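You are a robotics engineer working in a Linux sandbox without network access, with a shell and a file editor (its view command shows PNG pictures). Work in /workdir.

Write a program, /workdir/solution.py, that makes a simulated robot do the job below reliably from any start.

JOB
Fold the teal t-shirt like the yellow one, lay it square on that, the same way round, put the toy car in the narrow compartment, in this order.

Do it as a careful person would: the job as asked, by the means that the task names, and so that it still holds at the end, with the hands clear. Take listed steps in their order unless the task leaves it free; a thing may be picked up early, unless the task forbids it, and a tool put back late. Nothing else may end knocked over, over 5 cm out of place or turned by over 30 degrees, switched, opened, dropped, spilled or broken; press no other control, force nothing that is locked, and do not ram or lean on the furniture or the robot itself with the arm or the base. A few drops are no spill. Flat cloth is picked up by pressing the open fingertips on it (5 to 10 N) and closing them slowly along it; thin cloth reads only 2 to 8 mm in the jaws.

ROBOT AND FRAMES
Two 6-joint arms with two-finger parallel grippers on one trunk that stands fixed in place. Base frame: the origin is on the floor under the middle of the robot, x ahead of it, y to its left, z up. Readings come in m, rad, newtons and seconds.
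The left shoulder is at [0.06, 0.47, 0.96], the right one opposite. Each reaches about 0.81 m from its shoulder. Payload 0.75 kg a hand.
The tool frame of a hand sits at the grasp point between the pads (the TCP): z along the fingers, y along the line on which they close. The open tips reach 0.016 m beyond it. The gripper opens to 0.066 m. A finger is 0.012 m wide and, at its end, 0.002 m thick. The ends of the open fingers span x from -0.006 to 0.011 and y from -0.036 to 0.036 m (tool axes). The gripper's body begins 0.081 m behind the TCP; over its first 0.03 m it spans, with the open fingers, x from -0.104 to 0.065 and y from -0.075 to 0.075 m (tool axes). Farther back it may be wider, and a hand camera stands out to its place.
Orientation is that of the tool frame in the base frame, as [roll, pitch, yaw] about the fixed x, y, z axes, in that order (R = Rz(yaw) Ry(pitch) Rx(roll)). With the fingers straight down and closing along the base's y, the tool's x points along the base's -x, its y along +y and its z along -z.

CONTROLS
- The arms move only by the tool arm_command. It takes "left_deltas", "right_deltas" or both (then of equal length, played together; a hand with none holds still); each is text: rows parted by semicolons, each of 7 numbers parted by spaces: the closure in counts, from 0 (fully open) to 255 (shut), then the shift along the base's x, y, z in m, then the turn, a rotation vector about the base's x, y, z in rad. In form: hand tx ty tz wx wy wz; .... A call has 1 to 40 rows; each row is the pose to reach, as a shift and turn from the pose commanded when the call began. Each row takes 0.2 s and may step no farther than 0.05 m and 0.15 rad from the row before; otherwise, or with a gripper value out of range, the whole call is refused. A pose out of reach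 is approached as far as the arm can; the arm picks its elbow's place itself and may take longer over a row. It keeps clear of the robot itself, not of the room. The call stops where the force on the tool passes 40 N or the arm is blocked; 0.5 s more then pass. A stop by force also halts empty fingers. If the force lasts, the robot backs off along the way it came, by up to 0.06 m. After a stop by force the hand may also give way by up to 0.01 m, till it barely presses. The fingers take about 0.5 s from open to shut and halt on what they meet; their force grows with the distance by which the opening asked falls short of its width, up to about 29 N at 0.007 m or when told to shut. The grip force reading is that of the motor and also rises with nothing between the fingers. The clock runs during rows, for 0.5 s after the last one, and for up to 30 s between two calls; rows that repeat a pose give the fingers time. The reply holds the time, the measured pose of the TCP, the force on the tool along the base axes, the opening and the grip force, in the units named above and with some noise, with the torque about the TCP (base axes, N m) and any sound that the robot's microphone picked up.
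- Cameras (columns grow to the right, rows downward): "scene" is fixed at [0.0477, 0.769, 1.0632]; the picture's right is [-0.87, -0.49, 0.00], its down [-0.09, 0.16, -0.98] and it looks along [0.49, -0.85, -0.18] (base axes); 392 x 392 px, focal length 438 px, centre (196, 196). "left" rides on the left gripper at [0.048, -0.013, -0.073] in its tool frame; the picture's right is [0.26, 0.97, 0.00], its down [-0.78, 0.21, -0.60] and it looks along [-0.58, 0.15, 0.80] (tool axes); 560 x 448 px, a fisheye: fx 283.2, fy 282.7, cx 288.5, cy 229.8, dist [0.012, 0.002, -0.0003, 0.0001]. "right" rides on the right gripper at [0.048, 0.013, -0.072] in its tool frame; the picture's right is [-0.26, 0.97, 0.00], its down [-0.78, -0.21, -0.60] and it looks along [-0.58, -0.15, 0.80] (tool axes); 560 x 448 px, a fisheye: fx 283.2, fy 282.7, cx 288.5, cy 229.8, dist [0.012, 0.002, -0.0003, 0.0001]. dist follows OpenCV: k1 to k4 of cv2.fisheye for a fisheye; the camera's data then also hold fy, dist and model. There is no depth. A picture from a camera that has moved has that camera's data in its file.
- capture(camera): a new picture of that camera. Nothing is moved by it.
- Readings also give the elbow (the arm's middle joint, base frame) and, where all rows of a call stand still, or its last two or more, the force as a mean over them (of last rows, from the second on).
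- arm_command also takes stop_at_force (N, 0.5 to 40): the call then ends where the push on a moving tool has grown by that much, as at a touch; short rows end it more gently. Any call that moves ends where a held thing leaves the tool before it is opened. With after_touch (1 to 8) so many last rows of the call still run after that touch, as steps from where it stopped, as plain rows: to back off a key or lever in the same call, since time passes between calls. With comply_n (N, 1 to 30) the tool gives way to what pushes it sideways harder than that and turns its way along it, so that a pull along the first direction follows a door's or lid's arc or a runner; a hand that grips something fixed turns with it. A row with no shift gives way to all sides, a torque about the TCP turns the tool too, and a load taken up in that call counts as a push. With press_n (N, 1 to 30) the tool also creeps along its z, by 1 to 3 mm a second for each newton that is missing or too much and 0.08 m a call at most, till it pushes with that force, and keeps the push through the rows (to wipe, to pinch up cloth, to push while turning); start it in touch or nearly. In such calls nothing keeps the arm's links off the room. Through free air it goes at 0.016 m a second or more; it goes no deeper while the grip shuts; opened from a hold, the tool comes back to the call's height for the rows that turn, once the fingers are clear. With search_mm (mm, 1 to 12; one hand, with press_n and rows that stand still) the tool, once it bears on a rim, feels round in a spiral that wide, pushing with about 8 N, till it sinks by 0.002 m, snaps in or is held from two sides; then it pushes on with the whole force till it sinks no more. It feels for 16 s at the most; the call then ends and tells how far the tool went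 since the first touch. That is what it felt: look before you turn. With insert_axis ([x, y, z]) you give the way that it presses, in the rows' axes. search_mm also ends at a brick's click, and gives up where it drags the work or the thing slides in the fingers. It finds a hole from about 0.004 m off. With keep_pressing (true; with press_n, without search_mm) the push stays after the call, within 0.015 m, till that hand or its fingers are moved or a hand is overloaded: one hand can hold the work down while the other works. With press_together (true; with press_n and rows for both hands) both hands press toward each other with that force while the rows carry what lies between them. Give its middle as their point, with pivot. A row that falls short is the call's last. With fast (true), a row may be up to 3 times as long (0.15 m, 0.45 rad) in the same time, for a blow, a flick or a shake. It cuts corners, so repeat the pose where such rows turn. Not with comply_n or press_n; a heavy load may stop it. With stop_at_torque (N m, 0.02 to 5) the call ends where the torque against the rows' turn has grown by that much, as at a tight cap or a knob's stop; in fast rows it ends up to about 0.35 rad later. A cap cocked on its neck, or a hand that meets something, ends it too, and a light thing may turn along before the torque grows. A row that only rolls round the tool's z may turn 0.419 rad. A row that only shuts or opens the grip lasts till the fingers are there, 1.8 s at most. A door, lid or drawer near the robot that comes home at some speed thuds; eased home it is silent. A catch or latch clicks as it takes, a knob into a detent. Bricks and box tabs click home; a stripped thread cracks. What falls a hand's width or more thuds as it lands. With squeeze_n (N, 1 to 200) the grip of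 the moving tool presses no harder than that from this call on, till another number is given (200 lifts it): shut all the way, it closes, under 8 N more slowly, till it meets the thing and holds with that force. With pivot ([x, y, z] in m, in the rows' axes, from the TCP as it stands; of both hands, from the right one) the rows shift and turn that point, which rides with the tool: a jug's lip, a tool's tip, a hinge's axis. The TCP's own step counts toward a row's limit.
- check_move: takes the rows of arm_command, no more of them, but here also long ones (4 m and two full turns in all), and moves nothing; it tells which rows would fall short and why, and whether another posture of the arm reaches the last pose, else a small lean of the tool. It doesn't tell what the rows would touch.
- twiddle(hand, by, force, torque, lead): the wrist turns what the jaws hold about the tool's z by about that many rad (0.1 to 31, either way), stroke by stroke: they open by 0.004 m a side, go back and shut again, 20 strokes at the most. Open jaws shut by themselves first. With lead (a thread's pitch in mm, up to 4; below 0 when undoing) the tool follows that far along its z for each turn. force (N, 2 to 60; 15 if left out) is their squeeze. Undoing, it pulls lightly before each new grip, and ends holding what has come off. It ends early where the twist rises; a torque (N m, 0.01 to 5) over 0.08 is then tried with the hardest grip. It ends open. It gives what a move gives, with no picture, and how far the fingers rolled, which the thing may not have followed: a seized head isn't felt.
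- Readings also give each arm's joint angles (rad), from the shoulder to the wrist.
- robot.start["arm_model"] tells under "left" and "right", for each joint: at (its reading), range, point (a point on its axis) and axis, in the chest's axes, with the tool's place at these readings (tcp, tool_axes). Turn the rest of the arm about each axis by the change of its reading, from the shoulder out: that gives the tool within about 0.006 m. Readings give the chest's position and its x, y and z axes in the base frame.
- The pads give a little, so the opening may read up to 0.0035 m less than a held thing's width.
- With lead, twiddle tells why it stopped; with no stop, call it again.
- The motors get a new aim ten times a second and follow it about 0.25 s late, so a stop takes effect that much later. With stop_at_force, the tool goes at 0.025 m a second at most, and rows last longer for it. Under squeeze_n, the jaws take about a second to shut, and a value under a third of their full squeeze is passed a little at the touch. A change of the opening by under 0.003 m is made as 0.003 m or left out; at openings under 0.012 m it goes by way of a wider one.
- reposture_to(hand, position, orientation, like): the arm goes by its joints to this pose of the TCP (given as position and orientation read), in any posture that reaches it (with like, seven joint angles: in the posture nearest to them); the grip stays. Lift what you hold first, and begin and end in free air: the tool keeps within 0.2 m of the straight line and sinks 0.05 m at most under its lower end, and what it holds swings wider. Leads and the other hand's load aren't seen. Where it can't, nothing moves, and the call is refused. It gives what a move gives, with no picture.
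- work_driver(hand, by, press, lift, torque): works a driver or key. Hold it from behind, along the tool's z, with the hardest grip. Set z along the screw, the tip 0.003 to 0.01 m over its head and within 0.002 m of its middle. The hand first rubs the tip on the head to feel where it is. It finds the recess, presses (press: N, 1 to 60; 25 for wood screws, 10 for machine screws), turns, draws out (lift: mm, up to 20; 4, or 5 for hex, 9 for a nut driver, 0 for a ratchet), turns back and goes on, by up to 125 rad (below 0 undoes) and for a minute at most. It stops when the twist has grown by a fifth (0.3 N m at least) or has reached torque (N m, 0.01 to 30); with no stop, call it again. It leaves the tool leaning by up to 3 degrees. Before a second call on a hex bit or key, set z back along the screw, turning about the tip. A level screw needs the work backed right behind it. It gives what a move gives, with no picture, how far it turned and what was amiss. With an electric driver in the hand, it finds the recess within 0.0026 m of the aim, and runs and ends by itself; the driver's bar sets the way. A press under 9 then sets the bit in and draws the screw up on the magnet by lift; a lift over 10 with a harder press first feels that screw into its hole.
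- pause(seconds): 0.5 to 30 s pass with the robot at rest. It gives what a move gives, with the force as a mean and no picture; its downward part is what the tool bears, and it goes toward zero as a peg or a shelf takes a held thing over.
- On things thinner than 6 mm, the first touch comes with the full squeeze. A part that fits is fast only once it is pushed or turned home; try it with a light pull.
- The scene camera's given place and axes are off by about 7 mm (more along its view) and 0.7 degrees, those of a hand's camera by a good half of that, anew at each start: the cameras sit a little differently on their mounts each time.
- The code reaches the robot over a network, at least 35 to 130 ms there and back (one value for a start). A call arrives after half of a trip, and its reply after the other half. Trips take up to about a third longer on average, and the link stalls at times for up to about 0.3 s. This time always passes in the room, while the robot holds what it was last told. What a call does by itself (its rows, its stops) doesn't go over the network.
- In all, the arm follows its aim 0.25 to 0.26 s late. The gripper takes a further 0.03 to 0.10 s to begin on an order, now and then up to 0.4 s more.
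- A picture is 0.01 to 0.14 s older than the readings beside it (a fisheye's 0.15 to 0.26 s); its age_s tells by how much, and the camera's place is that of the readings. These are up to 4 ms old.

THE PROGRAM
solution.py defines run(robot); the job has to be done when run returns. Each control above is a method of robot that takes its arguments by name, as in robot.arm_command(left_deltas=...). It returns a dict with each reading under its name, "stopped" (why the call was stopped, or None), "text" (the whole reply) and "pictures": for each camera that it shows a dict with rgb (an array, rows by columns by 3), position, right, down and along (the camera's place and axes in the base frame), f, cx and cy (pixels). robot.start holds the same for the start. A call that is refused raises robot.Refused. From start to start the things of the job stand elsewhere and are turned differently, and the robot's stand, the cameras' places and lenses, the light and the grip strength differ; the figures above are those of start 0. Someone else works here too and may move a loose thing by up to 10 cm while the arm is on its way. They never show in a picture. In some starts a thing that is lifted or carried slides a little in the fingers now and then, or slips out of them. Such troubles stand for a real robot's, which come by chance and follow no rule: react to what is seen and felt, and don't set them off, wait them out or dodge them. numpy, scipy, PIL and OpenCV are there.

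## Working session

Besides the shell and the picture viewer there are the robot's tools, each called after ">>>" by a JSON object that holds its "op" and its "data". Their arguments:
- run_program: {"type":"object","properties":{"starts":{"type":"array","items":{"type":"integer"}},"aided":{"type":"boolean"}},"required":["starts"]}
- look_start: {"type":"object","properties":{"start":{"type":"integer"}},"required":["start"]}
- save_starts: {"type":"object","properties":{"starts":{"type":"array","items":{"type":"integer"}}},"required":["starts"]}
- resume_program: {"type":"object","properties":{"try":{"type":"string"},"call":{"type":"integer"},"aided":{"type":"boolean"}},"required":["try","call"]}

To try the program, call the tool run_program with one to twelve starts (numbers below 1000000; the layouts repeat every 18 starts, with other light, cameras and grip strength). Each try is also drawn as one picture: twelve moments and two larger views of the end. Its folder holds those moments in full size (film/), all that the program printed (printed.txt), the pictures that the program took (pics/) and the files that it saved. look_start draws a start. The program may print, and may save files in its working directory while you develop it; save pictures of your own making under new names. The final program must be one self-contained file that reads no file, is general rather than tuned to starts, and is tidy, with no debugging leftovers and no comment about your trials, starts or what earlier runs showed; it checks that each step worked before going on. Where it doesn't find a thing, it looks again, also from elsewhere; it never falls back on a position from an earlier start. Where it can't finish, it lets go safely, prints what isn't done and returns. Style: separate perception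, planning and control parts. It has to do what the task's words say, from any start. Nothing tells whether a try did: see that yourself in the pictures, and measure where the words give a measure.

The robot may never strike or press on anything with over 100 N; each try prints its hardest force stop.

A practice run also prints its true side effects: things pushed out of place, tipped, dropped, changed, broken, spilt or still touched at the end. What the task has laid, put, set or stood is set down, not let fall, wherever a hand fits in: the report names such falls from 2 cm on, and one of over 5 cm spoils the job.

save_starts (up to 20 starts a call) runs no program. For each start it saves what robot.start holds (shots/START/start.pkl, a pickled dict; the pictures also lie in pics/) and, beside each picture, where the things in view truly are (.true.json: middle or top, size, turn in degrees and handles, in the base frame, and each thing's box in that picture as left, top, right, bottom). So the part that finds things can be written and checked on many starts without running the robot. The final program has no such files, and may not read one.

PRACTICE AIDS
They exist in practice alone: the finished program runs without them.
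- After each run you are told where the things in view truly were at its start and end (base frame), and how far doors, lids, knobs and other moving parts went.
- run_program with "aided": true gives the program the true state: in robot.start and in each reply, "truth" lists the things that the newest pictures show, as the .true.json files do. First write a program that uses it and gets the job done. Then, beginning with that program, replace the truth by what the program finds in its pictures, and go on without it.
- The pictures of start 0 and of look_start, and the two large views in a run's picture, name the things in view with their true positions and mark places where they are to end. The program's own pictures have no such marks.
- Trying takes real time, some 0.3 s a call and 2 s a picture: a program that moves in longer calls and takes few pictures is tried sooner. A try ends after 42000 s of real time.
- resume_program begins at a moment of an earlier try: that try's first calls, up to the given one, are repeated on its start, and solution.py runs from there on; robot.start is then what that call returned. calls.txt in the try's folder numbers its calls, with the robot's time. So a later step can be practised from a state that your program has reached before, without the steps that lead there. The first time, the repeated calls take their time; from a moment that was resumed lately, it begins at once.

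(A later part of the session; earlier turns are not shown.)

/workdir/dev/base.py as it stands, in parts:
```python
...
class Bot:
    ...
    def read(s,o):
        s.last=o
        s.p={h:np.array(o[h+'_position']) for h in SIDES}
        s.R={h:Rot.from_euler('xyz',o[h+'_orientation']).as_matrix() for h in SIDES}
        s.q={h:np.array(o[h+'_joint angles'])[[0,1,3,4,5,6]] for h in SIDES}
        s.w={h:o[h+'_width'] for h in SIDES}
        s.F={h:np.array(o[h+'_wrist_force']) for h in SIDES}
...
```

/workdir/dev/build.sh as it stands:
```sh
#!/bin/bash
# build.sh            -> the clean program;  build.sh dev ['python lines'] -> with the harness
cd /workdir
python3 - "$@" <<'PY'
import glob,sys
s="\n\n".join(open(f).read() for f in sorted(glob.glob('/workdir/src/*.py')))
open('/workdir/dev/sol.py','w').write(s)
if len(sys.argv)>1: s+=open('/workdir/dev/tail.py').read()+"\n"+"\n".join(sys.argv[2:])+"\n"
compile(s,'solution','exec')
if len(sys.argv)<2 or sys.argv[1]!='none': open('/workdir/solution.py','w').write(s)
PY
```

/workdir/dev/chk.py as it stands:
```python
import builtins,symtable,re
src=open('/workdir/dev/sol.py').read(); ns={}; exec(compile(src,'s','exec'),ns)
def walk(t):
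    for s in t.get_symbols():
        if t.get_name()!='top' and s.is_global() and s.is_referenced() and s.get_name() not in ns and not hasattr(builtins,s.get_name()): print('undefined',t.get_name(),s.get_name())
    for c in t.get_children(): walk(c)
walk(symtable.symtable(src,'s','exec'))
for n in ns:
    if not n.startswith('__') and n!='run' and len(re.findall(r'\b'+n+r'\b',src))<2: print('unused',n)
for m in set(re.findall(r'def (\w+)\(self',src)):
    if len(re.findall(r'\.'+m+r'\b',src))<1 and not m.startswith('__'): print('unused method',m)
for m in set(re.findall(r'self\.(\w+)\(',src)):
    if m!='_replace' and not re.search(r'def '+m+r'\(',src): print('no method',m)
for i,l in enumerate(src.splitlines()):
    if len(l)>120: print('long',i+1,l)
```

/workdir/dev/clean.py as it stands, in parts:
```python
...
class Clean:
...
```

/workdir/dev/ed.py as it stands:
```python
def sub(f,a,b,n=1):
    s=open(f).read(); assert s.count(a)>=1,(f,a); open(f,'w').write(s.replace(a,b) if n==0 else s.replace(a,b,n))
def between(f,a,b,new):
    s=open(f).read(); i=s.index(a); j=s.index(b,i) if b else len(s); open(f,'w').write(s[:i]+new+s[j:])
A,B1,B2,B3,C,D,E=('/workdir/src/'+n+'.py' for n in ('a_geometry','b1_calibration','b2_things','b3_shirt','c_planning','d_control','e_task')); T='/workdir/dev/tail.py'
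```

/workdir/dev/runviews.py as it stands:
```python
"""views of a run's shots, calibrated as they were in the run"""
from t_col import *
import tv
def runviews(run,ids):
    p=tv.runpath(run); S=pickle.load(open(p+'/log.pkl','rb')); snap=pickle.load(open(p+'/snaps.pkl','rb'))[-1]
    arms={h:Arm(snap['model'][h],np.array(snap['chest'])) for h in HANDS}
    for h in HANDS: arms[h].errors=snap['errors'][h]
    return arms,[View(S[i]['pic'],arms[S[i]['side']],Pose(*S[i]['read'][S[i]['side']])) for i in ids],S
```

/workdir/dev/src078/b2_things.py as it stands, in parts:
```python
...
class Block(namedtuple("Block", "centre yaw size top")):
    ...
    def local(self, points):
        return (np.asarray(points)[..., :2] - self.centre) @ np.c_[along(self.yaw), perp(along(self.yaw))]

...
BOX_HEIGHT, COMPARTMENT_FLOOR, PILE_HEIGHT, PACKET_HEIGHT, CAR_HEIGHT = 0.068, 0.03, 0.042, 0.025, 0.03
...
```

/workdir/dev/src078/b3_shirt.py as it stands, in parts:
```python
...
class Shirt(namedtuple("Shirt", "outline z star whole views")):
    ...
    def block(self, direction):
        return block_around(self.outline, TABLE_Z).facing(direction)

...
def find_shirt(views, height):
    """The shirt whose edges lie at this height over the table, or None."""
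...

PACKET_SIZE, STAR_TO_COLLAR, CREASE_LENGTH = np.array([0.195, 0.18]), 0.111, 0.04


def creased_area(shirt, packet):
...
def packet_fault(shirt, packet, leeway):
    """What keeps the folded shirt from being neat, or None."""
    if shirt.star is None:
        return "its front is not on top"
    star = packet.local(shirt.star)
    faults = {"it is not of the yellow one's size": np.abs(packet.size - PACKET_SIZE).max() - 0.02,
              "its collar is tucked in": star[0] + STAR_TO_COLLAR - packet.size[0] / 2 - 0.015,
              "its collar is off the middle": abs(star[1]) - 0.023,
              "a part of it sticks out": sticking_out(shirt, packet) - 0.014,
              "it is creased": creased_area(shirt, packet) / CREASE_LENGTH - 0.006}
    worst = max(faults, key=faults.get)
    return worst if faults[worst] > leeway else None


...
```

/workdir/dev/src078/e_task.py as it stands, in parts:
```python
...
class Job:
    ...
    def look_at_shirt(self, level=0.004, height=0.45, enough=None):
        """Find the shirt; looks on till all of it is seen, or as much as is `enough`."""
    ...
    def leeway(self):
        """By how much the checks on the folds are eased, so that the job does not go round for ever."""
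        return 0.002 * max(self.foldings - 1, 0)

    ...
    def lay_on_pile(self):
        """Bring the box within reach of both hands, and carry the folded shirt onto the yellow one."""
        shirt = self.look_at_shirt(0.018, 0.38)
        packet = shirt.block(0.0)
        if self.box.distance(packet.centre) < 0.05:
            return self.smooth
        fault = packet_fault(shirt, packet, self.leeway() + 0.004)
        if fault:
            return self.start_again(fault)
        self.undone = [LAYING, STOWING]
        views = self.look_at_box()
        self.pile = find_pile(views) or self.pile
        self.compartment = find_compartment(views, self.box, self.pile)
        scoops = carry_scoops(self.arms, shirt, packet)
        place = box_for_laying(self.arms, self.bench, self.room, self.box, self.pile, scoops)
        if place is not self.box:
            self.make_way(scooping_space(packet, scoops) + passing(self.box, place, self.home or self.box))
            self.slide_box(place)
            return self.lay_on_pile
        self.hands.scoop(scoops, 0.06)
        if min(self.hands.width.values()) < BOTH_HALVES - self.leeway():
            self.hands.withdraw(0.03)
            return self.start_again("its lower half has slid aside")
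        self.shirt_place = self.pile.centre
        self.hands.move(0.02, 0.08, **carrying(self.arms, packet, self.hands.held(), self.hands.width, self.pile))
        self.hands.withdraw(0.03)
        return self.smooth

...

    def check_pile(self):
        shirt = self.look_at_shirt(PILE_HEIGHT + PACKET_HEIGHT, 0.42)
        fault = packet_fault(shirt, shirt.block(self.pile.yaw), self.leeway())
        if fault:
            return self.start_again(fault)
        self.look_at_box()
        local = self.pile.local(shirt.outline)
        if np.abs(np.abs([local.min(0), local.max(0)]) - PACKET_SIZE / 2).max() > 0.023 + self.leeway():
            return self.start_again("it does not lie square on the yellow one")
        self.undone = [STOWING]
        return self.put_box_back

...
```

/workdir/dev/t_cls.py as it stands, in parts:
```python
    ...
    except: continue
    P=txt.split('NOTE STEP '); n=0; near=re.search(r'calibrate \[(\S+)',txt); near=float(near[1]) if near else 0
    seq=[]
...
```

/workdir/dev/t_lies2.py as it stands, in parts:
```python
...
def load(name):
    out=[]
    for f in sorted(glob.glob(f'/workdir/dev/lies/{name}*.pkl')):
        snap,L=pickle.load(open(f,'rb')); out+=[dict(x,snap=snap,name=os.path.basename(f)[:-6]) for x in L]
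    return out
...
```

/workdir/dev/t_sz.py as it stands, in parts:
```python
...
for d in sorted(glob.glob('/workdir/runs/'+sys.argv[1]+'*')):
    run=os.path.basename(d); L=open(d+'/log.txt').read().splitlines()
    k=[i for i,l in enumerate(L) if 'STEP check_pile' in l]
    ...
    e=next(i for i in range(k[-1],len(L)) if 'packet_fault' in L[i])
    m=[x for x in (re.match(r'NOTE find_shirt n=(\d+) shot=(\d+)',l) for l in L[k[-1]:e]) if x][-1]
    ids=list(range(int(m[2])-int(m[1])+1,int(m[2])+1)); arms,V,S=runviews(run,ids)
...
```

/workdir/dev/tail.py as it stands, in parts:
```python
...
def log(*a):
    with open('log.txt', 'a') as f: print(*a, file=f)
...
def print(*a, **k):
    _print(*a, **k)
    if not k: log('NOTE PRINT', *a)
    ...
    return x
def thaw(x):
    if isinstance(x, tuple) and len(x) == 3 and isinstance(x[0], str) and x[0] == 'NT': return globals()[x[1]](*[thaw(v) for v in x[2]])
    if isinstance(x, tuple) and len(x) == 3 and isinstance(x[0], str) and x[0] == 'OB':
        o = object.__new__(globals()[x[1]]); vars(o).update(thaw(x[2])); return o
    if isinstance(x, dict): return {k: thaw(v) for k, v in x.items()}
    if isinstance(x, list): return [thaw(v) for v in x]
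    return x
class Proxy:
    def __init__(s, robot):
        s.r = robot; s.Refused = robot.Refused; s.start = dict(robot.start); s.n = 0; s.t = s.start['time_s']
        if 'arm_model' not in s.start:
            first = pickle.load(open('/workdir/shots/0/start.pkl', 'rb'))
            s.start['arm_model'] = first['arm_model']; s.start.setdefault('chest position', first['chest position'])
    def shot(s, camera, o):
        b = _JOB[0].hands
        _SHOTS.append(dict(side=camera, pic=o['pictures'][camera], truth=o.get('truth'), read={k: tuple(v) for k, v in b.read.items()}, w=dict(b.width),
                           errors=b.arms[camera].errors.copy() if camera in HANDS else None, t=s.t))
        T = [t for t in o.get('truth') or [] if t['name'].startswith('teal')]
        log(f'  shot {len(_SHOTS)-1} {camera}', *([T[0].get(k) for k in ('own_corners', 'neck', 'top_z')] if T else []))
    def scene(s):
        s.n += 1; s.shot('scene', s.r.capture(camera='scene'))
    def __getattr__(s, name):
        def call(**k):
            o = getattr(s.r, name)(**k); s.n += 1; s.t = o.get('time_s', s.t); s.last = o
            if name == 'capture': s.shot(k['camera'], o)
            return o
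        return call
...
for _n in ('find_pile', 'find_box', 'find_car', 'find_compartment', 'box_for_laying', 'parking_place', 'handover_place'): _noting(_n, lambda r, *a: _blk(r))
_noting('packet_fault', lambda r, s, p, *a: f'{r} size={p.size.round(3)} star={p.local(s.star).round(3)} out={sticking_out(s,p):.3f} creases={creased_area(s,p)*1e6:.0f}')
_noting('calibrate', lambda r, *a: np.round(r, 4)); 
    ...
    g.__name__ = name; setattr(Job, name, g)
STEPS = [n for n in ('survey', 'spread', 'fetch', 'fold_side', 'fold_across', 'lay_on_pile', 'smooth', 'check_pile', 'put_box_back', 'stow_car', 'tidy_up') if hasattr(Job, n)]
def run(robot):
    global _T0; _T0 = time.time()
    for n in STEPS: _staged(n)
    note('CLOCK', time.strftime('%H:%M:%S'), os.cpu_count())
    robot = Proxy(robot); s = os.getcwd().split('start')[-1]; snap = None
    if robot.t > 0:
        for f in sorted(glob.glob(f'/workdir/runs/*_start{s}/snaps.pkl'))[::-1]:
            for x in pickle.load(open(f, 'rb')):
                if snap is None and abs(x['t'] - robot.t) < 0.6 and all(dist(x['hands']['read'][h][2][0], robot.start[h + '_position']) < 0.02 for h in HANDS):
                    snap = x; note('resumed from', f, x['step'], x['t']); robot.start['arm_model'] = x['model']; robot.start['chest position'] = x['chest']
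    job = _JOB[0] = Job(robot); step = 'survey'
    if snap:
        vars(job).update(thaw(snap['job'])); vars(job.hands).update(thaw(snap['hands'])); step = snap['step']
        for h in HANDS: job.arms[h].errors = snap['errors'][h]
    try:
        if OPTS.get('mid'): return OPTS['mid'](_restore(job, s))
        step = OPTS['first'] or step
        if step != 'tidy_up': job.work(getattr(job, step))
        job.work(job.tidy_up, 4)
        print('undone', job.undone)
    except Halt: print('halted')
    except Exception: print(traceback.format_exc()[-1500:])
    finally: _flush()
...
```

```bash
cd /workdir/runs; for r in 078_start223 073_start209; do echo == $r; n=$(grep -n reposture $r/calls.txt | sed -n 3p | cut -d: -f1); sed -n "$((n-13)),$((n+1))p" $r/calls.txt; done; grep -H -A2 "NOTE STOP.*force" 06[0-9]*/log.txt 07*/log.txt | sed -E 's/\/log.txt//; s/eR=\[[^]]*\]//' | cut -c1-175
```

```text
== 078_start223
104 192.4 s arm_command
105 193.5 s pause
106 193.6 s capture
107 195.9 s arm_command
108 196.9 s pause
109 197.0 s capture
110 201.3 s arm_command
111 203.1 s arm_command
112 204.5 s arm_command
113 206.1 s arm_command
114 208.3 s arm_command
115 209.3 s arm_command
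116 210.7 s arm_command
117 212.2 s reposture_to
118 214.0 s reposture_to
== 073_start209
93 180.2 s arm_command
94 181.7 s arm_command
95 184.9 s arm_command
96 186.1 s pause
97 186.2 s capture
98 188.5 s arm_command
99 189.7 s pause
100 189.8 s capture
101 193.8 s arm_command
102 195.8 s arm_command
103 197.5 s arm_command
104 198.5 s arm_command
105 200.1 s arm_command
106 201.9 s reposture_to
107 204.2 s reposture_to
060_start106:NOTE STOP 559.7 stopped in row 3 (right hand): the force on the tool passed its limit at 48 N (the readings are from after the stop); the commanded pose is now th
060_start106:NOTE STOP 561.0 stopped in row 2 (right hand): the force on the tool passed its limit at 49 N (the readings are from after the stop); the commanded pose is now th
060_start106-  #332 t=561.0 (1910s) move right tip=[ 0.3068 -0.1037  0.8073] e=[0. 0. 0.]  w=0.0567 m=0.64 F=[1.5, 2.7, 7.4]
060_start106-  #333 t=562.4 (1911s) _logged_set right tip=[ 0.3077 -0.1035  0.8072] e=[ 0.9  0.3 -0. ]  w=0.0 m=0.76 F=[-0.1, -0.7, -0.5]
--
060_start106:NOTE STOP 565.6 stopped in row 3 (right hand): the force on the tool passed its limit at 54 N (the readings are from after the stop); the commanded pose is now th
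060_start106-  #336 t=565.6 (1915s) move right tip=[ 0.3041 -0.1079  0.8073] e=[0. 0. 0.]  w=0.0563 m=0.66 F=[2.2, 2.2, 6.6]
060_start106-  #337 t=567.1 (1916s) _logged_set right tip=[ 0.304  -0.1082  0.8074] e=[-0.1 -0.3  0.1]  w=0.0 m=0.76 F=[-2.6, -2.5, -0.5]
--
060_start106:NOTE STOP 570.2 stopped in row 3 (right hand): the force on the tool passed its limit at 65 N (the readings are from after the stop); the commanded pose is now th
060_start106-  #340 t=570.2 (1920s) move right tip=[ 0.3047 -0.1085  0.8073] e=[0. 0. 0.]  w=0.0556 m=0.66 F=[-2.7, -2.6, 1.0]
060_start106-  #341 t=571.7 (1921s) _logged_set right tip=[ 0.3046 -0.1089  0.8074] e=[-0.1 -0.4  0.1]  w=0.0 m=0.77 F=[-2.9, -1.3, 0.0]
--
071_start135:NOTE STOP 326.4 stopped in row 40 (left hand): the force on the tool passed its limit at 40 N (the readings are from after the stop); the commanded pose is now th
071_start135-  #180 t=326.4 (2084s) move left tip=[ 0.397  -0.1839  0.8387] e=[0. 0. 0.]  w=0.0065 m=0.07 F=[4.7, -8.9, 1.0]
071_start135-  #180 t=326.4 (2084s) move right tip=[ 0.4206 -0.2587  0.8417] e=[0. 0. 0.]  w=0.0076 m=0.14 F=[2.7, 4.3, -0.4]
--
071_start137:NOTE STOP 289.7 stopped in row 8 (right hand): the force on the tool passed its limit at 40 N (the readings are from after the stop); the commanded pose is now th
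071_start137-  #160 t=289.7 (1707s) move left tip=[0.5158 0.1805 0.7636] e=[0. 0. 0.]  w=0.0595 m=0.44 F=[10.1, -6.1, -2.8]
071_start137-  #160 t=289.7 (1707s) move right tip=[0.5181 0.085  0.761 ] e=[0. 0. 0.]  w=0.0592 m=0.01 F=[12.3, 14.6, -0.9]
--
071_start139:NOTE STOP 230.1 stopped in row 5 (right hand): the force on the tool passed its limit at 40 N (the readings are from after the stop); the commanded pose is now th
071_start139-  #132 t=230.1 (1317s) move left tip=[0.4387 0.2254 0.7578] e=[0. 0. 0.]  w=0.0444 m=0.48 F=[-6.6, -0.5, 0.7]
071_start139-  #132 t=230.1 (1317s) move right tip=[0.415  0.1099 0.7621] e=[0. 0. 0.]  w=0.0447 m=0.18 F=[9.8, 12.2, -3.8]
--
071_start139:NOTE STOP 414.1 stopped in row 5 (left hand): the force on the tool passed its limit at 40 N (the readings are from after the stop); the commanded pose is now the
071_start139-  #248 t=414.1 (2219s) lay_on_pile left tip=[ 0.455  -0.1911  0.877 ] e=[0. 0. 0.]  w=0.0304 m=-0.05 F=[2.5, -3.5, 0.7]
071_start139-  #248 t=414.1 (2219s) lay_on_pile right tip=[ 0.4732 -0.2514  0.8076] e=[0. 0. 0.]  w=0.0297 m=0.57 F=[2.3, -0.8, -0.8]
--
071_start145:NOTE STOP 212.5 stopped in row 5 (right hand): the force on the tool passed its limit at 40 N (the readings are from after the stop); the commanded pose is now th
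071_start145-  #106 t=212.5 (1421s) move left tip=[0.4402 0.2251 0.7572] e=[0. 0. 0.]  w=0.0454 m=0.47 F=[-6.9, 0.9, 2.5]
071_start145-  #106 t=212.5 (1421s) move right tip=[0.415  0.1172 0.7604] e=[0. 0. 0.]  w=0.0446 m=0.16 F=[8.1, 9.3, -3.1]
--
077_start155:NOTE STOP 320.8 stopped in row 4 (left hand): the force on the tool passed its limit at 40 N (the readings are from after the stop); the commanded pose is now the
077_start155-  #173 t=320.8 (3410s) lay_on_pile left tip=[ 0.4641 -0.1705  0.8327] e=[0. 0. 0.]  w=0.0304 m=-0.04 F=[9.7, -18.4, 0.5]
077_start155-  #173 t=320.8 (3410s) lay_on_pile right tip=[ 0.4946 -0.2427  0.8054] e=[0. 0. 0.]  w=0.0304 m=0.66 F=[5.2, 2.3, 0.6]
```

```bash
cd /workdir/dev; python3 - <<'E'
from ed import *
sub(B3,'PACKET_SIZE, STAR_TO_COLLAR, CREASE_LENGTH = np.array([0.195, 0.18]), 0.111, 0.04\n',
 'PACKET_SIZE, STAR_TO_COLLAR, CREASE_LENGTH = np.array([0.195, 0.18]), 0.111, 0.04\nEDGE_HEIGHT = 0.015     # of a folded shirt that has been patted flat\n')
sub(B3,'np.abs(packet.size - PACKET_SIZE).max() - 0.02,','np.abs(packet.size - PACKET_SIZE).max() - 0.022,')
sub(E,'''    def check_pile(self):
        shirt = self.look_at_shirt(PILE_HEIGHT + PACKET_HEIGHT, 0.42)''','''    def check_pile(self):
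        """Make sure that the shirt is still neat, and lies square on the yellow one."""
        shirt = self.look_at_shirt(PILE_HEIGHT + EDGE_HEIGHT, 0.42)''')
sub(E,'self.leeway() + 0.004)','self.leeway() + 0.002)')
E
./build.sh; python3 chk.py; diff -r src078 ../src
cat > t_chk.py <<'E'
"""the pile check of the present source on the pictures of earlier dev runs"""
from h import *
from runviews import runviews
src=open('/workdir/dev/tail.py').read(); exec(src[src.index('def thaw'):src.index('class Proxy')])
ims=[];lab=[]; R=[]
for d in sum((sorted(glob.glob('/workdir/runs/'+p+'*')) for p in sys.argv[1].split(',')),[]):
    run=os.path.basename(d); L=open(d+'/log.txt').read().splitlines()
    st=[(i,l.split()[2]) for i,l in enumerate(L) if l.startswith('NOTE STEP')]+[(len(L),'end')]
    snaps=pickle.load(open(d+'/snaps.pkl','rb'))
    for k,(i,n) in enumerate(st):
        if n!='check_pile': continue
        e=next((j for j in range(i,st[k+1][0]) if 'packet_fault' in L[j]),None)
        if e is None: continue
        m=[x for x in (re.match(r'NOTE find_shirt n=(\d+) shot=(\d+)',l) for l in L[i:e]) if x][-1]
        ids=list(range(int(m[2])-int(m[1])+1,int(m[2])+1)); arms,V,S=runviews(run,ids)
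        pile=thaw(snaps[min(k+1,len(snaps)-1)]['job']['pile']); sh=find_shirt(V,PILE_HEIGHT+EDGE_HEIGHT); b=sh.block(pile.yaw); loc=pile.local(sh.outline)
        edges=np.abs([loc.min(0),loc.max(0)])-PACKET_SIZE/2; f=packet_fault(sh,b,0) or (np.abs(edges).max()>0.023 and 'not square') or None
        was=st[k+1][1]=='spread'; R.append(edges.ravel())
        if f or was or np.abs(edges).max()>0.018: print(run,'was rejected' if was else 'was accepted','now',f,b.size.round(3),(edges*1000).round().ravel())
print(len(R),np.median(R,0).round(4),np.std(R,0).round(4))
E
python3 t_chk.py 061_,062_,071_,072_; python3 t_chk.py 077_
```

```text
diff -r src078/b3_shirt.py ../src/b3_shirt.py
54a55
> EDGE_HEIGHT = 0.015     # of a folded shirt that has been patted flat
83c84
<     faults = {"it is not of the yellow one's size": np.abs(packet.size - PACKET_SIZE).max() - 0.02,
---
>     faults = {"it is not of the yellow one's size": np.abs(packet.size - PACKET_SIZE).max() - 0.022,
diff -r src078/e_task.py ../src/e_task.py
305c305
<         fault = packet_fault(shirt, packet, self.leeway() + 0.004)
---
>         fault = packet_fault(shirt, packet, self.leeway() + 0.002)
337c337,338
<         shirt = self.look_at_shirt(PILE_HEIGHT + PACKET_HEIGHT, 0.42)
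---
>         """Make sure that the shirt is still neat, and lies square on the yellow one."""
>         shirt = self.look_at_shirt(PILE_HEIGHT + EDGE_HEIGHT, 0.42)
061_start111 was rejected now it is creased [0.184 0.192] [-7. -8.  2. 17.]
061_start112 was accepted now None [0.194 0.189] [-13.  -3.   9.  18.]
061_start113 was accepted now None [0.199 0.195] [-2. 19. 10. -2.]
061_start117 was accepted now None [0.198 0.198] [-2. 20. 10.  6.]
061_start118 was accepted now not square [0.197 0.194] [-9. 23. 10. -9.]
061_start122 was accepted now None [0.182 0.19 ] [-21.   3.   9.   6.]
062_start133 was rejected now not square [0.205 0.188] [ -7. -20.  -0.  59.]
062_start134 was accepted now it is not of the yellow one's size [0.19  0.203] [-9. 16.  5.  8.]
071_start143 was accepted now it is not of the yellow one's size [0.192 0.204] [-13.  10.  10.  14.]
071_start146 was rejected now it is not of the yellow one's size [0.185 0.212] [-16.   7.   8.  25.]
072_start137 was accepted now None [0.181 0.183] [-18.   6.   4.  -3.]
45 [-0.0092  0.0052  0.0089  0.0082] [0.0054 0.0099 0.0042 0.0104]
077_start155 was rejected now None [0.186 0.195] [-11.   7.   2.  11.]
077_start173 was accepted now None [0.182 0.183] [-20.  -3.  10.  13.]
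11 [-0.0083  0.0006  0.0058  0.0085] [0.0057 0.007  0.0043 0.0072]
```

```bash
cd /workdir/dev; python3 - <<'E'
from ed import *
sub(B3,'PACKET_SIZE).max() - 0.022,','PACKET_SIZE).max() - 0.023,')
sub(E,'self.leeway() + 0.002)','self.leeway() + 0.004)')
sub(E,'PACKET_SIZE / 2).max() > 0.023 + self.leeway()','PACKET_SIZE / 2).max() > 0.025 + self.leeway()')
E
./build.sh; python3 chk.py; diff -r src078 ../src; python3 t_chk.py 061_,062_,071_,072_,077_; cp -r ../src src079
```

```text
diff -r src078/b3_shirt.py ../src/b3_shirt.py
54a55
> EDGE_HEIGHT = 0.015     # of a folded shirt that has been patted flat
83c84
<     faults = {"it is not of the yellow one's size": np.abs(packet.size - PACKET_SIZE).max() - 0.02,
---
>     faults = {"it is not of the yellow one's size": np.abs(packet.size - PACKET_SIZE).max() - 0.023,
diff -r src078/e_task.py ../src/e_task.py
337c337,338
<         shirt = self.look_at_shirt(PILE_HEIGHT + PACKET_HEIGHT, 0.42)
---
>         """Make sure that the shirt is still neat, and lies square on the yellow one."""
>         shirt = self.look_at_shirt(PILE_HEIGHT + EDGE_HEIGHT, 0.42)
343c344
<         if np.abs(np.abs([local.min(0), local.max(0)]) - PACKET_SIZE / 2).max() > 0.023 + self.leeway():
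---
>         if np.abs(np.abs([local.min(0), local.max(0)]) - PACKET_SIZE / 2).max() > 0.025 + self.leeway():
061_start111 was rejected now it is creased [0.184 0.192] [-7. -8.  2. 17.]
061_start112 was accepted now None [0.194 0.189] [-13.  -3.   9.  18.]
061_start113 was accepted now None [0.199 0.195] [-2. 19. 10. -2.]
061_start117 was accepted now None [0.198 0.198] [-2. 20. 10.  6.]
061_start118 was accepted now not square [0.197 0.194] [-9. 23. 10. -9.]
061_start122 was accepted now None [0.182 0.19 ] [-21.   3.   9.   6.]
062_start133 was rejected now not square [0.205 0.188] [ -7. -20.  -0.  59.]
071_start143 was accepted now it is not of the yellow one's size [0.192 0.204] [-13.  10.  10.  14.]
071_start146 was rejected now it is not of the yellow one's size [0.185 0.212] [-16.   7.   8.  25.]
072_start137 was accepted now None [0.181 0.183] [-18.   6.   4.  -3.]
077_start155 was rejected now None [0.186 0.195] [-11.   7.   2.  11.]
077_start173 was accepted now None [0.182 0.183] [-20.  -3.  10.  13.]
56 [-0.0089  0.0029  0.0088  0.0082] [0.0055 0.0095 0.0043 0.0099]
```

>>> {"op": "run_program", "data": {"starts": [224,225,226,227,228,229,230,231,232,233,234,235]}}

```text
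start 224: the program ran to its end; ended at 518 s after 307 calls; force stops 0; side effects: none; picture: runs/080_start224/film.png
truly, at the start (base frame, m): teal t-shirt middle [0.58, 0.32, 0.762], its own corners (two of the hem, then the upper outer ends) [[0.494, 0.315, 0.742], [0.573, 0.236, 0.741], [0.632, 0.248, 0.741], [0.481, 0.388, 0.741]], the middle of its top edge [0.641, 0.316, 0.742], 25% lying open; toy car middle [0.412, -0.225, 0.759], turned -106.0 degrees; narrow compartment top [0.551, -0.203, 0.77], turned -106.0 degrees; pink gift box middle [0.669, -0.237, 0.774], turned -106.0 degrees; folded yellow t-shirt middle [0.7, -0.246, 0.774], turned -106.0 degrees
truly, at the end (base frame, m): teal t-shirt middle [0.688, -0.238, 0.799], its own corners (two of the hem, then the upper outer ends) [[0.762, -0.23, 0.797], [0.749, -0.25, 0.79], [0.694, -0.237, 0.792], [0.686, -0.21, 0.799]], the middle of its top edge [0.784, -0.265, 0.786], 29% lying open; toy car middle [0.55, -0.204, 0.789], turned 72.0 degrees; narrow compartment top [0.549, -0.202, 0.77], turned -106.0 degrees; small glue bottle middle [0.485, -0.52, 0.793], turned -90.0 degrees; round paste brush middle [0.396, -0.554, 0.757], turned 0.0 degrees; pink gift box middle [0.666, -0.236, 0.774], turned -106.0 degrees; spare roller sleeve middle [0.563, -0.495, 0.77], turned 90.0 degrees; small glue bottle middle [0.485, -0.592, 0.793], turned -70.0 degrees
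Trouble in stow_car: the right hand lost its hold
The job is done.

start 225: the program ran to its end; ended at 459 s after 252 calls; force stops 0; side effects: none; picture: runs/080_start225/film.png
truly, at the start (base frame, m): teal t-shirt middle [0.551, 0.259, 0.762], its own corners (two of the hem, then the upper outer ends) [[0.464, 0.259, 0.742], [0.539, 0.176, 0.741], [0.599, 0.185, 0.741], [0.456, 0.333, 0.741]], the middle of its top edge [0.612, 0.252, 0.742], 25% lying open; toy car middle [0.353, -0.347, 0.759], turned -115.0 degrees; narrow compartment top [0.503, -0.327, 0.77], turned -66.0 degrees; pink gift box middle [0.614, -0.277, 0.774], turned -66.0 degrees; folded yellow t-shirt middle [0.643, -0.263, 0.774], turned -66.0 degrees; folded white t-shirt middle [0.642, -0.262, 0.754], turned -66.0 degrees; small glue bottle middle [0.435, -0.57, 0.793], turned -90.0 degrees
truly, at the end (base frame, m): teal t-shirt middle [0.63, -0.262, 0.797], its own corners (two of the hem, then the upper outer ends) [[0.669, -0.206, 0.793], [0.694, -0.251, 0.797], [0.652, -0.234, 0.79], [0.608, -0.261, 0.801]], the middle of its top edge [0.718, -0.211, 0.786], 29% lying open; toy car middle [0.503, -0.33, 0.789], turned -65.0 degrees; narrow compartment top [0.503, -0.326, 0.77], turned -65.0 degrees; pink gift box middle [0.614, -0.274, 0.774], turned -65.0 degrees; small glue bottle middle [0.435, -0.57, 0.793], turned -90.0 degrees; folded yellow t-shirt middle [0.643, -0.26, 0.774], turned -65.0 degrees; spare roller sleeve middle [0.513, -0.545, 0.77], turned 90.0 degrees; folded white t-shirt middle [0.642, -0.259, 0.754], turned -65.0 degrees
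The job is done.

start 226: the program ran to its end; ended at 537 s after 318 calls; force stops 0; side effects: none; picture: runs/080_start226/film.png
truly, at the start (base frame, m): teal t-shirt middle [0.591, 0.444, 0.762], its own corners (two of the hem, then the upper outer ends) [[0.507, 0.466, 0.742], [0.558, 0.366, 0.741], [0.618, 0.36, 0.741], [0.517, 0.539, 0.741]], the middle of its top edge [0.648, 0.422, 0.742], 25% lying open; toy car middle [0.399, -0.311, 0.759], turned 84.0 degrees; narrow compartment top [0.515, -0.22, 0.77], turned -82.0 degrees; pink gift box middle [0.635, -0.203, 0.774], turned -82.0 degrees; small glue bottle middle [0.485, -0.42, 0.793], turned -90.0 degrees; folded yellow t-shirt middle [0.668, -0.198, 0.774], turned -82.0 degrees; round paste brush middle [0.396, -0.454, 0.757], turned 0.0 degrees; folded white t-shirt middle [0.668, -0.196, 0.754], turned -82.0 degrees; spare roller sleeve middle [0.563, -0.395, 0.77], turned 90.0 degrees
truly, at the end (base frame, m): teal t-shirt middle [0.653, -0.196, 0.798], its own corners (two of the hem, then the upper outer ends) [[0.694, -0.136, 0.797], [0.717, -0.189, 0.792], [0.67, -0.181, 0.793], [0.628, -0.155, 0.798]], the middle of its top edge [0.748, -0.167, 0.786], 29% lying open; toy car middle [0.5, -0.216, 0.789], turned 99.0 degrees; narrow compartment top [0.505, -0.223, 0.77], turned -82.0 degrees; small glue bottle middle [0.485, -0.42, 0.793], turned -90.0 degrees; round paste brush middle [0.396, -0.454, 0.757], turned 0.0 degrees; small glue bottle middle [0.485, -0.492, 0.793], turned -70.0 degrees; spare roller sleeve middle [0.563, -0.395, 0.77], turned 90.0 degrees; pink gift box middle [0.626, -0.205, 0.774], turned -82.0 degrees; spare roller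 sleeve middle [0.563, -0.458, 0.77], turned 90.0 degrees; red nozzle cap middle [0.455, -0.56, 0.751], turned 90.0 degrees; spare roller sleeve middle [0.563, -0.521, 0.77], turned 90.0 degrees; folded yellow t-shirt middle [0.66, -0.199, 0.774], turned -82.0 degrees; red nozzle cap middle [0.5, -0.56, 0.751], turned 90.0 degrees
Trouble in lay_on_pile: the thing was not caught by its body
The job is done.

start 227: the program ran to its end; ended at 449 s after 253 calls; force stops 1, the hardest at 40 N; side effects: none; picture: runs/080_start227/film.png
truly, at the start (base frame, m): teal t-shirt middle [0.569, 0.298, 0.762], its own corners (two of the hem, then the upper outer ends) [[0.482, 0.307, 0.742], [0.547, 0.216, 0.741], [0.608, 0.219, 0.741], [0.482, 0.381, 0.741]], the middle of its top edge [0.628, 0.284, 0.742], 25% lying open; toy car middle [0.444, -0.375, 0.759], turned -73.0 degrees; narrow compartment top [0.612, -0.264, 0.77], turned -116.0 degrees
truly, at the end (base frame, m): teal t-shirt middle [0.743, -0.33, 0.799], its own corners (two of the hem, then the upper outer ends) [[0.826, -0.332, 0.793], [0.799, -0.406, 0.795], [0.769, -0.306, 0.81], [0.754, -0.306, 0.794]], the middle of its top edge [0.831, -0.363, 0.796], 27% lying open; toy car middle [0.603, -0.266, 0.789], turned -115.0 degrees; narrow compartment top [0.607, -0.264, 0.77], turned -115.0 degrees; small glue bottle middle [0.535, -0.57, 0.793], turned -90.0 degrees
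Trouble in fold_across: an arm is held up: stopped in row 5 (right hand): the force on the tool passed its limit at 40 N (the readings are from after the stop); the commanded pose is now the measured one
The job is done.

start 228: the program ran to its end; ended at 975 s after 538 calls; force stops 0; side effects: none; picture: runs/080_start228/film.png
truly, at the start (base frame, m): teal t-shirt middle [0.448, 0.273, 0.762], its own corners (two of the hem, then the upper outer ends) [[0.372, 0.313, 0.742], [0.399, 0.204, 0.741], [0.456, 0.185, 0.741], [0.397, 0.382, 0.741]], the middle of its top edge [0.499, 0.238, 0.742], 25% lying open; toy car middle [0.289, -0.329, 0.759], turned -179.0 degrees; narrow compartment top [0.508, -0.204, 0.77], turned -87.0 degrees; pink gift box middle [0.63, -0.197, 0.774], turned -87.0 degrees; folded yellow t-shirt middle [0.663, -0.194, 0.774], turned -87.0 degrees; folded white t-shirt middle [0.663, -0.192, 0.754], turned -87.0 degrees; small glue bottle middle [0.385, -0.52, 0.793], turned -90.0 degrees
truly, at the end (base frame, m): teal t-shirt middle [0.652, -0.193, 0.799], its own corners (two of the hem, then the upper outer ends) [[0.717, -0.17, 0.798], [0.719, -0.21, 0.793], [0.66, -0.163, 0.807], [0.652, -0.161, 0.794]], the middle of its top edge [0.749, -0.218, 0.788], 28% lying open; toy car middle [0.506, -0.203, 0.789], turned -87.0 degrees; narrow compartment top [0.507, -0.204, 0.77], turned -87.0 degrees; small glue bottle middle [0.385, -0.52, 0.793], turned -90.0 degrees; spare roller sleeve middle [0.463, -0.495, 0.77], turned 90.0 degrees; pink gift box middle [0.629, -0.197, 0.774], turned -87.0 degrees; spare roller sleeve middle [0.463, -0.558, 0.77], turned 90.0 degrees; round paste brush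 middle [0.296, -0.554, 0.757], turned 0.0 degrees; small glue bottle middle [0.385, -0.592, 0.793], turned -70.0 degrees; folded yellow t-shirt middle [0.665, -0.195, 0.774], turned -87.0 degrees
The shirt is folded anew: it is not of the yellow one's size
Trouble in spread: the shirt has not come to lie open
Trouble in spread: the shirt has not come to lie open
Trouble in spread: the shirt has not come to lie open
The job is done.

start 229: the program ran to its end; ended at 507 s after 304 calls; force stops 0; side effects: none; picture: runs/080_start229/film.png
truly, at the start (base frame, m): teal t-shirt middle [0.523, 0.363, 0.762], its own corners (two of the hem, then the upper outer ends) [[0.437, 0.374, 0.742], [0.5, 0.281, 0.741], [0.56, 0.283, 0.741], [0.437, 0.448, 0.741]], the middle of its top edge [0.582, 0.347, 0.742], 26% lying open; toy car middle [0.447, -0.27, 0.759], turned 84.0 degrees; narrow compartment top [0.599, -0.178, 0.77], turned -117.0 degrees; pink gift box middle [0.708, -0.233, 0.774], turned -117.0 degrees
truly, at the end (base frame, m): teal t-shirt middle [0.729, -0.239, 0.798], its own corners (two of the hem, then the upper outer ends) [[0.805, -0.247, 0.795], [0.779, -0.28, 0.797], [0.725, -0.237, 0.794], [0.726, -0.206, 0.792]], the middle of its top edge [0.821, -0.29, 0.786], 30% lying open; toy car middle [0.613, -0.18, 0.789], turned 64.0 degrees; narrow compartment top [0.608, -0.179, 0.77], turned -118.0 degrees; small glue bottle middle [0.485, -0.52, 0.793], turned -90.0 degrees; round paste brush middle [0.396, -0.554, 0.757], turned 0.0 degrees; spare roller sleeve middle [0.563, -0.495, 0.77], turned 90.0 degrees; small glue bottle middle [0.485, -0.592, 0.793], turned -70.0 degrees
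The job is done.

start 230: the program ran to its end; ended at 421 s after 234 calls; force stops 0; side effects: none; picture: runs/080_start230/film.png
truly, at the start (base frame, m): teal t-shirt middle [0.465, 0.269, 0.762], its own corners (two of the hem, then the upper outer ends) [[0.381, 0.292, 0.742], [0.432, 0.192, 0.741], [0.492, 0.185, 0.741], [0.391, 0.365, 0.741]], the middle of its top edge [0.522, 0.246, 0.742], 25% lying open; toy car middle [0.348, -0.358, 0.759], turned -56.0 degrees; narrow compartment top [0.505, -0.282, 0.77], turned -99.0 degrees; pink gift box middle [0.625, -0.302, 0.774], turned -99.0 degrees; folded yellow t-shirt middle [0.657, -0.306, 0.774], turned -99.0 degrees; folded white t-shirt middle [0.656, -0.307, 0.754], turned -99.0 degrees; spare roller sleeve middle [0.463, -0.495, 0.77], turned 90.0 degrees; small glue bottle middle [0.385, -0.52, 0.793], turned -90.0 degrees
truly, at the end (base frame, m): teal t-shirt middle [0.644, -0.306, 0.798], its own corners (two of the hem, then the upper outer ends) [[0.708, -0.313, 0.794], [0.714, -0.342, 0.8], [0.687, -0.304, 0.795], [0.632, -0.281, 0.797]], the middle of its top edge [0.732, -0.338, 0.786], 27% lying open; toy car middle [0.495, -0.273, 0.789], turned -98.0 degrees; narrow compartment top [0.498, -0.281, 0.77], turned -98.0 degrees; small glue bottle middle [0.385, -0.52, 0.793], turned -90.0 degrees; pink gift box middle [0.619, -0.299, 0.774], turned -98.0 degrees; spare roller sleeve middle [0.463, -0.495, 0.77], turned 90.0 degrees; spare roller sleeve middle [0.463, -0.558, 0.77], turned 90.0 degrees; folded yellow t-shirt middle [0.651, -0.302, 0.774], turned -99.0 degrees; round paste brush middle [0.296, -0.554, 0.757], turned 0.0 degrees; small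 glue bottle middle [0.385, -0.592, 0.793], turned -70.0 degrees; folded white t-shirt middle [0.65, -0.303, 0.754], turned -99.0 degrees
The job is done.

start 231: the program ran to its end; ended at 2081 s after 1148 calls; force stops 1, the hardest at 40 N; side effects: none; picture: runs/080_start231/film.png
truly, at the start (base frame, m): teal t-shirt middle [0.411, 0.293, 0.762], its own corners (two of the hem, then the upper outer ends) [[0.327, 0.271, 0.742], [0.42, 0.21, 0.741], [0.475, 0.234, 0.741], [0.299, 0.34, 0.741]], the middle of its top edge [0.471, 0.302, 0.742], 26% lying open; toy car middle [0.338, -0.162, 0.759], turned -149.0 degrees; narrow compartment top [0.496, -0.21, 0.77], turned -106.0 degrees; pink gift box middle [0.613, -0.245, 0.774], turned -106.0 degrees
truly, at the end (base frame, m): teal t-shirt middle [0.444, 0.14, 0.748], its own corners (two of the hem, then the upper outer ends) [[0.63, 0.134, 0.761], [0.624, 0.087, 0.753], [0.393, 0.216, 0.756], [0.349, 0.102, 0.774]], the middle of its top edge [0.276, 0.186, 0.742], 48% lying open; toy car middle [0.308, -0.152, 0.759], turned -180.0 degrees; narrow compartment top [0.491, -0.212, 0.77], turned -110.0 degrees; small glue bottle middle [0.385, -0.52, 0.793], turned -90.0 degrees; pink gift box middle [0.605, -0.253, 0.774], turned -110.0 degrees; spare roller sleeve middle [0.463, -0.495, 0.77], turned 90.0 degrees; folded yellow t-shirt middle [0.638, -0.264, 0.774], turned -110.0 degrees; round paste brush middle [0.296, -0.554, 0.757], turned 0.0 degrees; spare roller sleeve middle [0.463, -0.558, 0.77], turned 90.0 degrees; small glue bottle middle [0.385, -0.592, 0.793], turned -70.0 degrees; folded white t-shirt middle [0.635, -0.266, 0.754], turned -110.0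 degrees
The shirt is folded anew: its lower half has slid aside
Trouble in spread: the shirt has not come to lie open
Trouble in spread: the shirt has not come to lie open
The shirt is folded anew: its collar is off the middle
Trouble in spread: the shirt has not come to lie open
Trouble in spread: the right hand lost its hold
Trouble in spread: the right hand lost its hold
Trouble in spread: the shirt has not come to lie open
Trouble in spread: the shirt has not come to lie open
Trouble in spread: the shirt has not come to lie open
Trouble in spread: the left hand lost its hold
Trouble in letting go: an arm is held up: stopped in row 19 (right hand): the force on the tool passed its limit at 40 N (the readings are from after the stop); the commanded pose is now the measured one
Trouble in letting go: it found no way there; nothing moved
Trouble in letting go: an arm is held up: right hand out of reach, approached as far as the arm can: row 1 (row 1: joint 3 at its end (1 is at the shoulder); short by 0.032 m and 0.0 rad)
Trouble in letting go: it found no way there; nothing moved
Trouble in spread: it found no way there; nothing moved
Trouble in letting go: an arm is held up: right hand out of reach, approached as far as the arm can: row 2 (row 2: joint 3 at its end (1 is at the shoulder); short by 0.02 m and 0.087 rad)
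Trouble in spread: the shirt has not come to lie open
Trouble in spread: the shirt has not come to lie open
Trouble in spread: the shirt has not come to lie open
Not done: fold the t-shirt, lay it on the yellow one, put the car in the compartment

start 232: the program ran to its end; ended at 541 s after 322 calls; force stops 0; side effects: none; picture: runs/080_start232/film.png
truly, at the start (base frame, m): teal t-shirt middle [0.464, 0.357, 0.762], its own corners (two of the hem, then the upper outer ends) [[0.38, 0.38, 0.742], [0.43, 0.28, 0.741], [0.49, 0.273, 0.741], [0.391, 0.453, 0.741]], the middle of its top edge [0.521, 0.334, 0.742], 26% lying open; toy car middle [0.401, -0.311, 0.759], turned 64.0 degrees; narrow compartment top [0.312, -0.104, 0.77], turned -90.0 degrees; pink gift box middle [0.434, -0.104, 0.774], turned -90.0 degrees; folded yellow t-shirt middle [0.467, -0.103, 0.774], turned -90.0 degrees; folded white t-shirt middle [0.467, -0.104, 0.754], turned -90.0 degrees; small glue bottle middle [0.385, -0.42, 0.793], turned -90.0 degrees; spare roller sleeve middle [0.463, -0.395, 0.77], turned 90.0 degrees
truly, at the end (base frame, m): teal t-shirt middle [0.445, -0.102, 0.801], its own corners (two of the hem, then the upper outer ends) [[0.446, -0.114, 0.788], [0.5, -0.103, 0.788], [0.455, -0.084, 0.803], [0.434, -0.065, 0.803]], the middle of its top edge [0.554, -0.096, 0.787], 30% lying open; toy car middle [0.308, -0.109, 0.789], turned 87.0 degrees; narrow compartment top [0.311, -0.105, 0.77], turned -91.0 degrees; small glue bottle middle [0.385, -0.42, 0.793], turned -90.0 degrees; spare roller sleeve middle [0.463, -0.395, 0.77], turned 90.0 degrees; small glue bottle middle [0.385, -0.492, 0.793], turned -70.0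 degrees; spare roller sleeve middle [0.463, -0.458, 0.77], turned 90.0 degrees; round paste brush middle [0.296, -0.454, 0.757], turned 0.0 degrees; folded yellow t-shirt middle [0.467, -0.108, 0.774], turned -91.0 degrees; pink gift box middle [0.433, -0.108, 0.774], turned -91.0 degrees; spare roller sleeve middle [0.463, -0.521, 0.77], turned 90.0 degrees; folded white t-shirt middle [0.467, -0.109, 0.754], turned -92.0 degrees; red nozzle cap middle [0.355, -0.56, 0.751], turned 90.0 degrees; red nozzle cap middle [0.4, -0.56, 0.751], turned 90.0 degrees; spare roller sleeve middle [0.463, -0.584, 0.77], turned 90.0 degrees
Trouble in spread: the thing was not caught by its body
The job is done.

start 233: the program ran to its end; ended at 470 s after 270 calls; force stops 0; side effects: none; picture: runs/080_start233/film.png
truly, at the start (base frame, m): teal t-shirt middle [0.487, 0.161, 0.762], its own corners (two of the hem, then the upper outer ends) [[0.401, 0.156, 0.742], [0.48, 0.077, 0.741], [0.539, 0.09, 0.741], [0.387, 0.228, 0.741]], the middle of its top edge [0.548, 0.157, 0.742], 25% lying open; toy car middle [0.38, -0.346, 0.759], turned -87.0 degrees; narrow compartment top [0.488, -0.366, 0.77], turned -83.0 degrees; pink gift box middle [0.609, -0.352, 0.774], turned -83.0 degrees; folded yellow t-shirt middle [0.641, -0.347, 0.774], turned -83.0 degrees; folded white t-shirt middle [0.642, -0.345, 0.754], turned -83.0 degrees
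truly, at the end (base frame, m): teal t-shirt middle [0.62, -0.34, 0.799], its own corners (two of the hem, then the upper outer ends) [[0.671, -0.291, 0.793], [0.667, -0.358, 0.795], [0.616, -0.283, 0.803], [0.663, -0.407, 0.801]], the middle of its top edge [0.724, -0.311, 0.801], 25% lying open; toy car middle [0.479, -0.366, 0.789], turned -82.0 degrees; narrow compartment top [0.481, -0.364, 0.77], turned -82.0 degrees; pink gift box middle [0.602, -0.347, 0.774], turned -82.0 degrees; folded yellow t-shirt middle [0.636, -0.342, 0.774], turned -82.0 degrees; folded white t-shirt middle [0.636, -0.339, 0.754], turned -82.0 degrees
The job is done.

start 234: the program ran to its end; ended at 485 s after 265 calls; force stops 0; side effects: none; picture: runs/080_start234/film.png
truly, at the start (base frame, m): teal t-shirt middle [0.573, 0.34, 0.762], its own corners (two of the hem, then the upper outer ends) [[0.488, 0.322, 0.742], [0.578, 0.256, 0.741], [0.635, 0.278, 0.741], [0.464, 0.392, 0.741]], the middle of its top edge [0.634, 0.346, 0.742], 26% lying open; toy car middle [0.475, -0.253, 0.759], turned 115.0 degrees
truly, at the end (base frame, m): teal t-shirt middle [0.742, -0.29, 0.799], its own corners (two of the hem, then the upper outer ends) [[0.814, -0.258, 0.799], [0.817, -0.288, 0.797], [0.752, -0.288, 0.791], [0.72, -0.269, 0.803]], the middle of its top edge [0.839, -0.279, 0.787], 28% lying open; toy car middle [0.599, -0.313, 0.789], turned 98.0 degrees; narrow compartment top [0.599, -0.316, 0.77], turned -82.0 degrees; small glue bottle middle [0.485, -0.52, 0.793], turned -90.0 degrees; round paste brush middle [0.396, -0.554, 0.757], turned 0.0 degrees; spare roller sleeve middle [0.563, -0.495, 0.77], turned 90.0 degrees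; small glue bottle middle [0.485, -0.592, 0.793], turned -70.0 degrees; pink gift box middle [0.719, -0.298, 0.774], turned -82.0 degrees
The job is done.

start 235: the program ran to its end; ended at 477 s after 264 calls; force stops 0; side effects: none; picture: runs/080_start235/film.png
truly, at the start (base frame, m): teal t-shirt middle [0.519, 0.275, 0.762], its own corners (two of the hem, then the upper outer ends) [[0.433, 0.265, 0.742], [0.516, 0.191, 0.741], [0.575, 0.207, 0.741], [0.416, 0.337, 0.741]], the middle of its top edge [0.58, 0.275, 0.742], 26% lying open; toy car middle [0.458, -0.416, 0.759], turned 60.0 degrees; narrow compartment top [0.62, -0.337, 0.77], turned -63.0 degrees
truly, at the end (base frame, m): teal t-shirt middle [0.738, -0.266, 0.799], its own corners (two of the hem, then the upper outer ends) [[0.783, -0.206, 0.799], [0.813, -0.257, 0.799], [0.728, -0.263, 0.79], [0.724, -0.223, 0.796]], the middle of its top edge [0.829, -0.222, 0.788], 30% lying open; toy car middle [0.602, -0.337, 0.789], turned 119.0 degrees; narrow compartment top [0.607, -0.339, 0.77], turned -62.0 degrees; small glue bottle middle [0.485, -0.52, 0.793], turned -90.0 degrees; round paste brush middle [0.418, -0.555, 0.754], turned 56.0 degrees; spare roller sleeve middle [0.563, -0.495, 0.77], turned 90.0 degrees; small glue bottle middle [0.485, -0.592, 0.793], turned -70.0 degrees; pink gift box middle [0.715, -0.281, 0.774], turned -62.0 degrees
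The job is done.
```

>>> {"op": "save_starts", "data": {"starts": [224,225,226,227,228,229,230,231,232,233,234,235]}}

```text
shots/224: start.pkl, pics/000_scene.true.json, pics/000_right.true.json, pics/000_left.true.json
shots/225: start.pkl, pics/000_scene.true.json, pics/000_right.true.json, pics/000_left.true.json
shots/226: start.pkl, pics/000_scene.true.json, pics/000_right.true.json, pics/000_left.true.json
shots/227: start.pkl, pics/000_scene.true.json, pics/000_right.true.json, pics/000_left.true.json
shots/228: start.pkl, pics/000_scene.true.json, pics/000_right.true.json, pics/000_left.true.json
shots/229: start.pkl, pics/000_scene.true.json, pics/000_right.true.json, pics/000_left.true.json
shots/230: start.pkl, pics/000_scene.true.json, pics/000_right.true.json, pics/000_left.true.json
shots/231: start.pkl, pics/000_scene.true.json, pics/000_right.true.json, pics/000_left.true.json
shots/232: start.pkl, pics/000_scene.true.json, pics/000_right.true.json, pics/000_left.true.json
shots/233: start.pkl, pics/000_scene.true.json, pics/000_right.true.json, pics/000_left.true.json
shots/234: start.pkl, pics/000_scene.true.json, pics/000_right.true.json, pics/000_left.true.json
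shots/235: start.pkl, pics/000_scene.true.json, pics/000_right.true.json, pics/000_left.true.json
```

```bash
cd /workdir/dev; nproc; for s in 224 225 226 227 228 229 230 231 232 233 234 235; do echo $s; done | timeout 420 xargs -P 4 -I{} env OMP_NUM_THREADS=1 OPENBLAS_NUM_THREADS=1 python3 -c "from clean import *; Clean('080_start{}')"
```

```text
2
```

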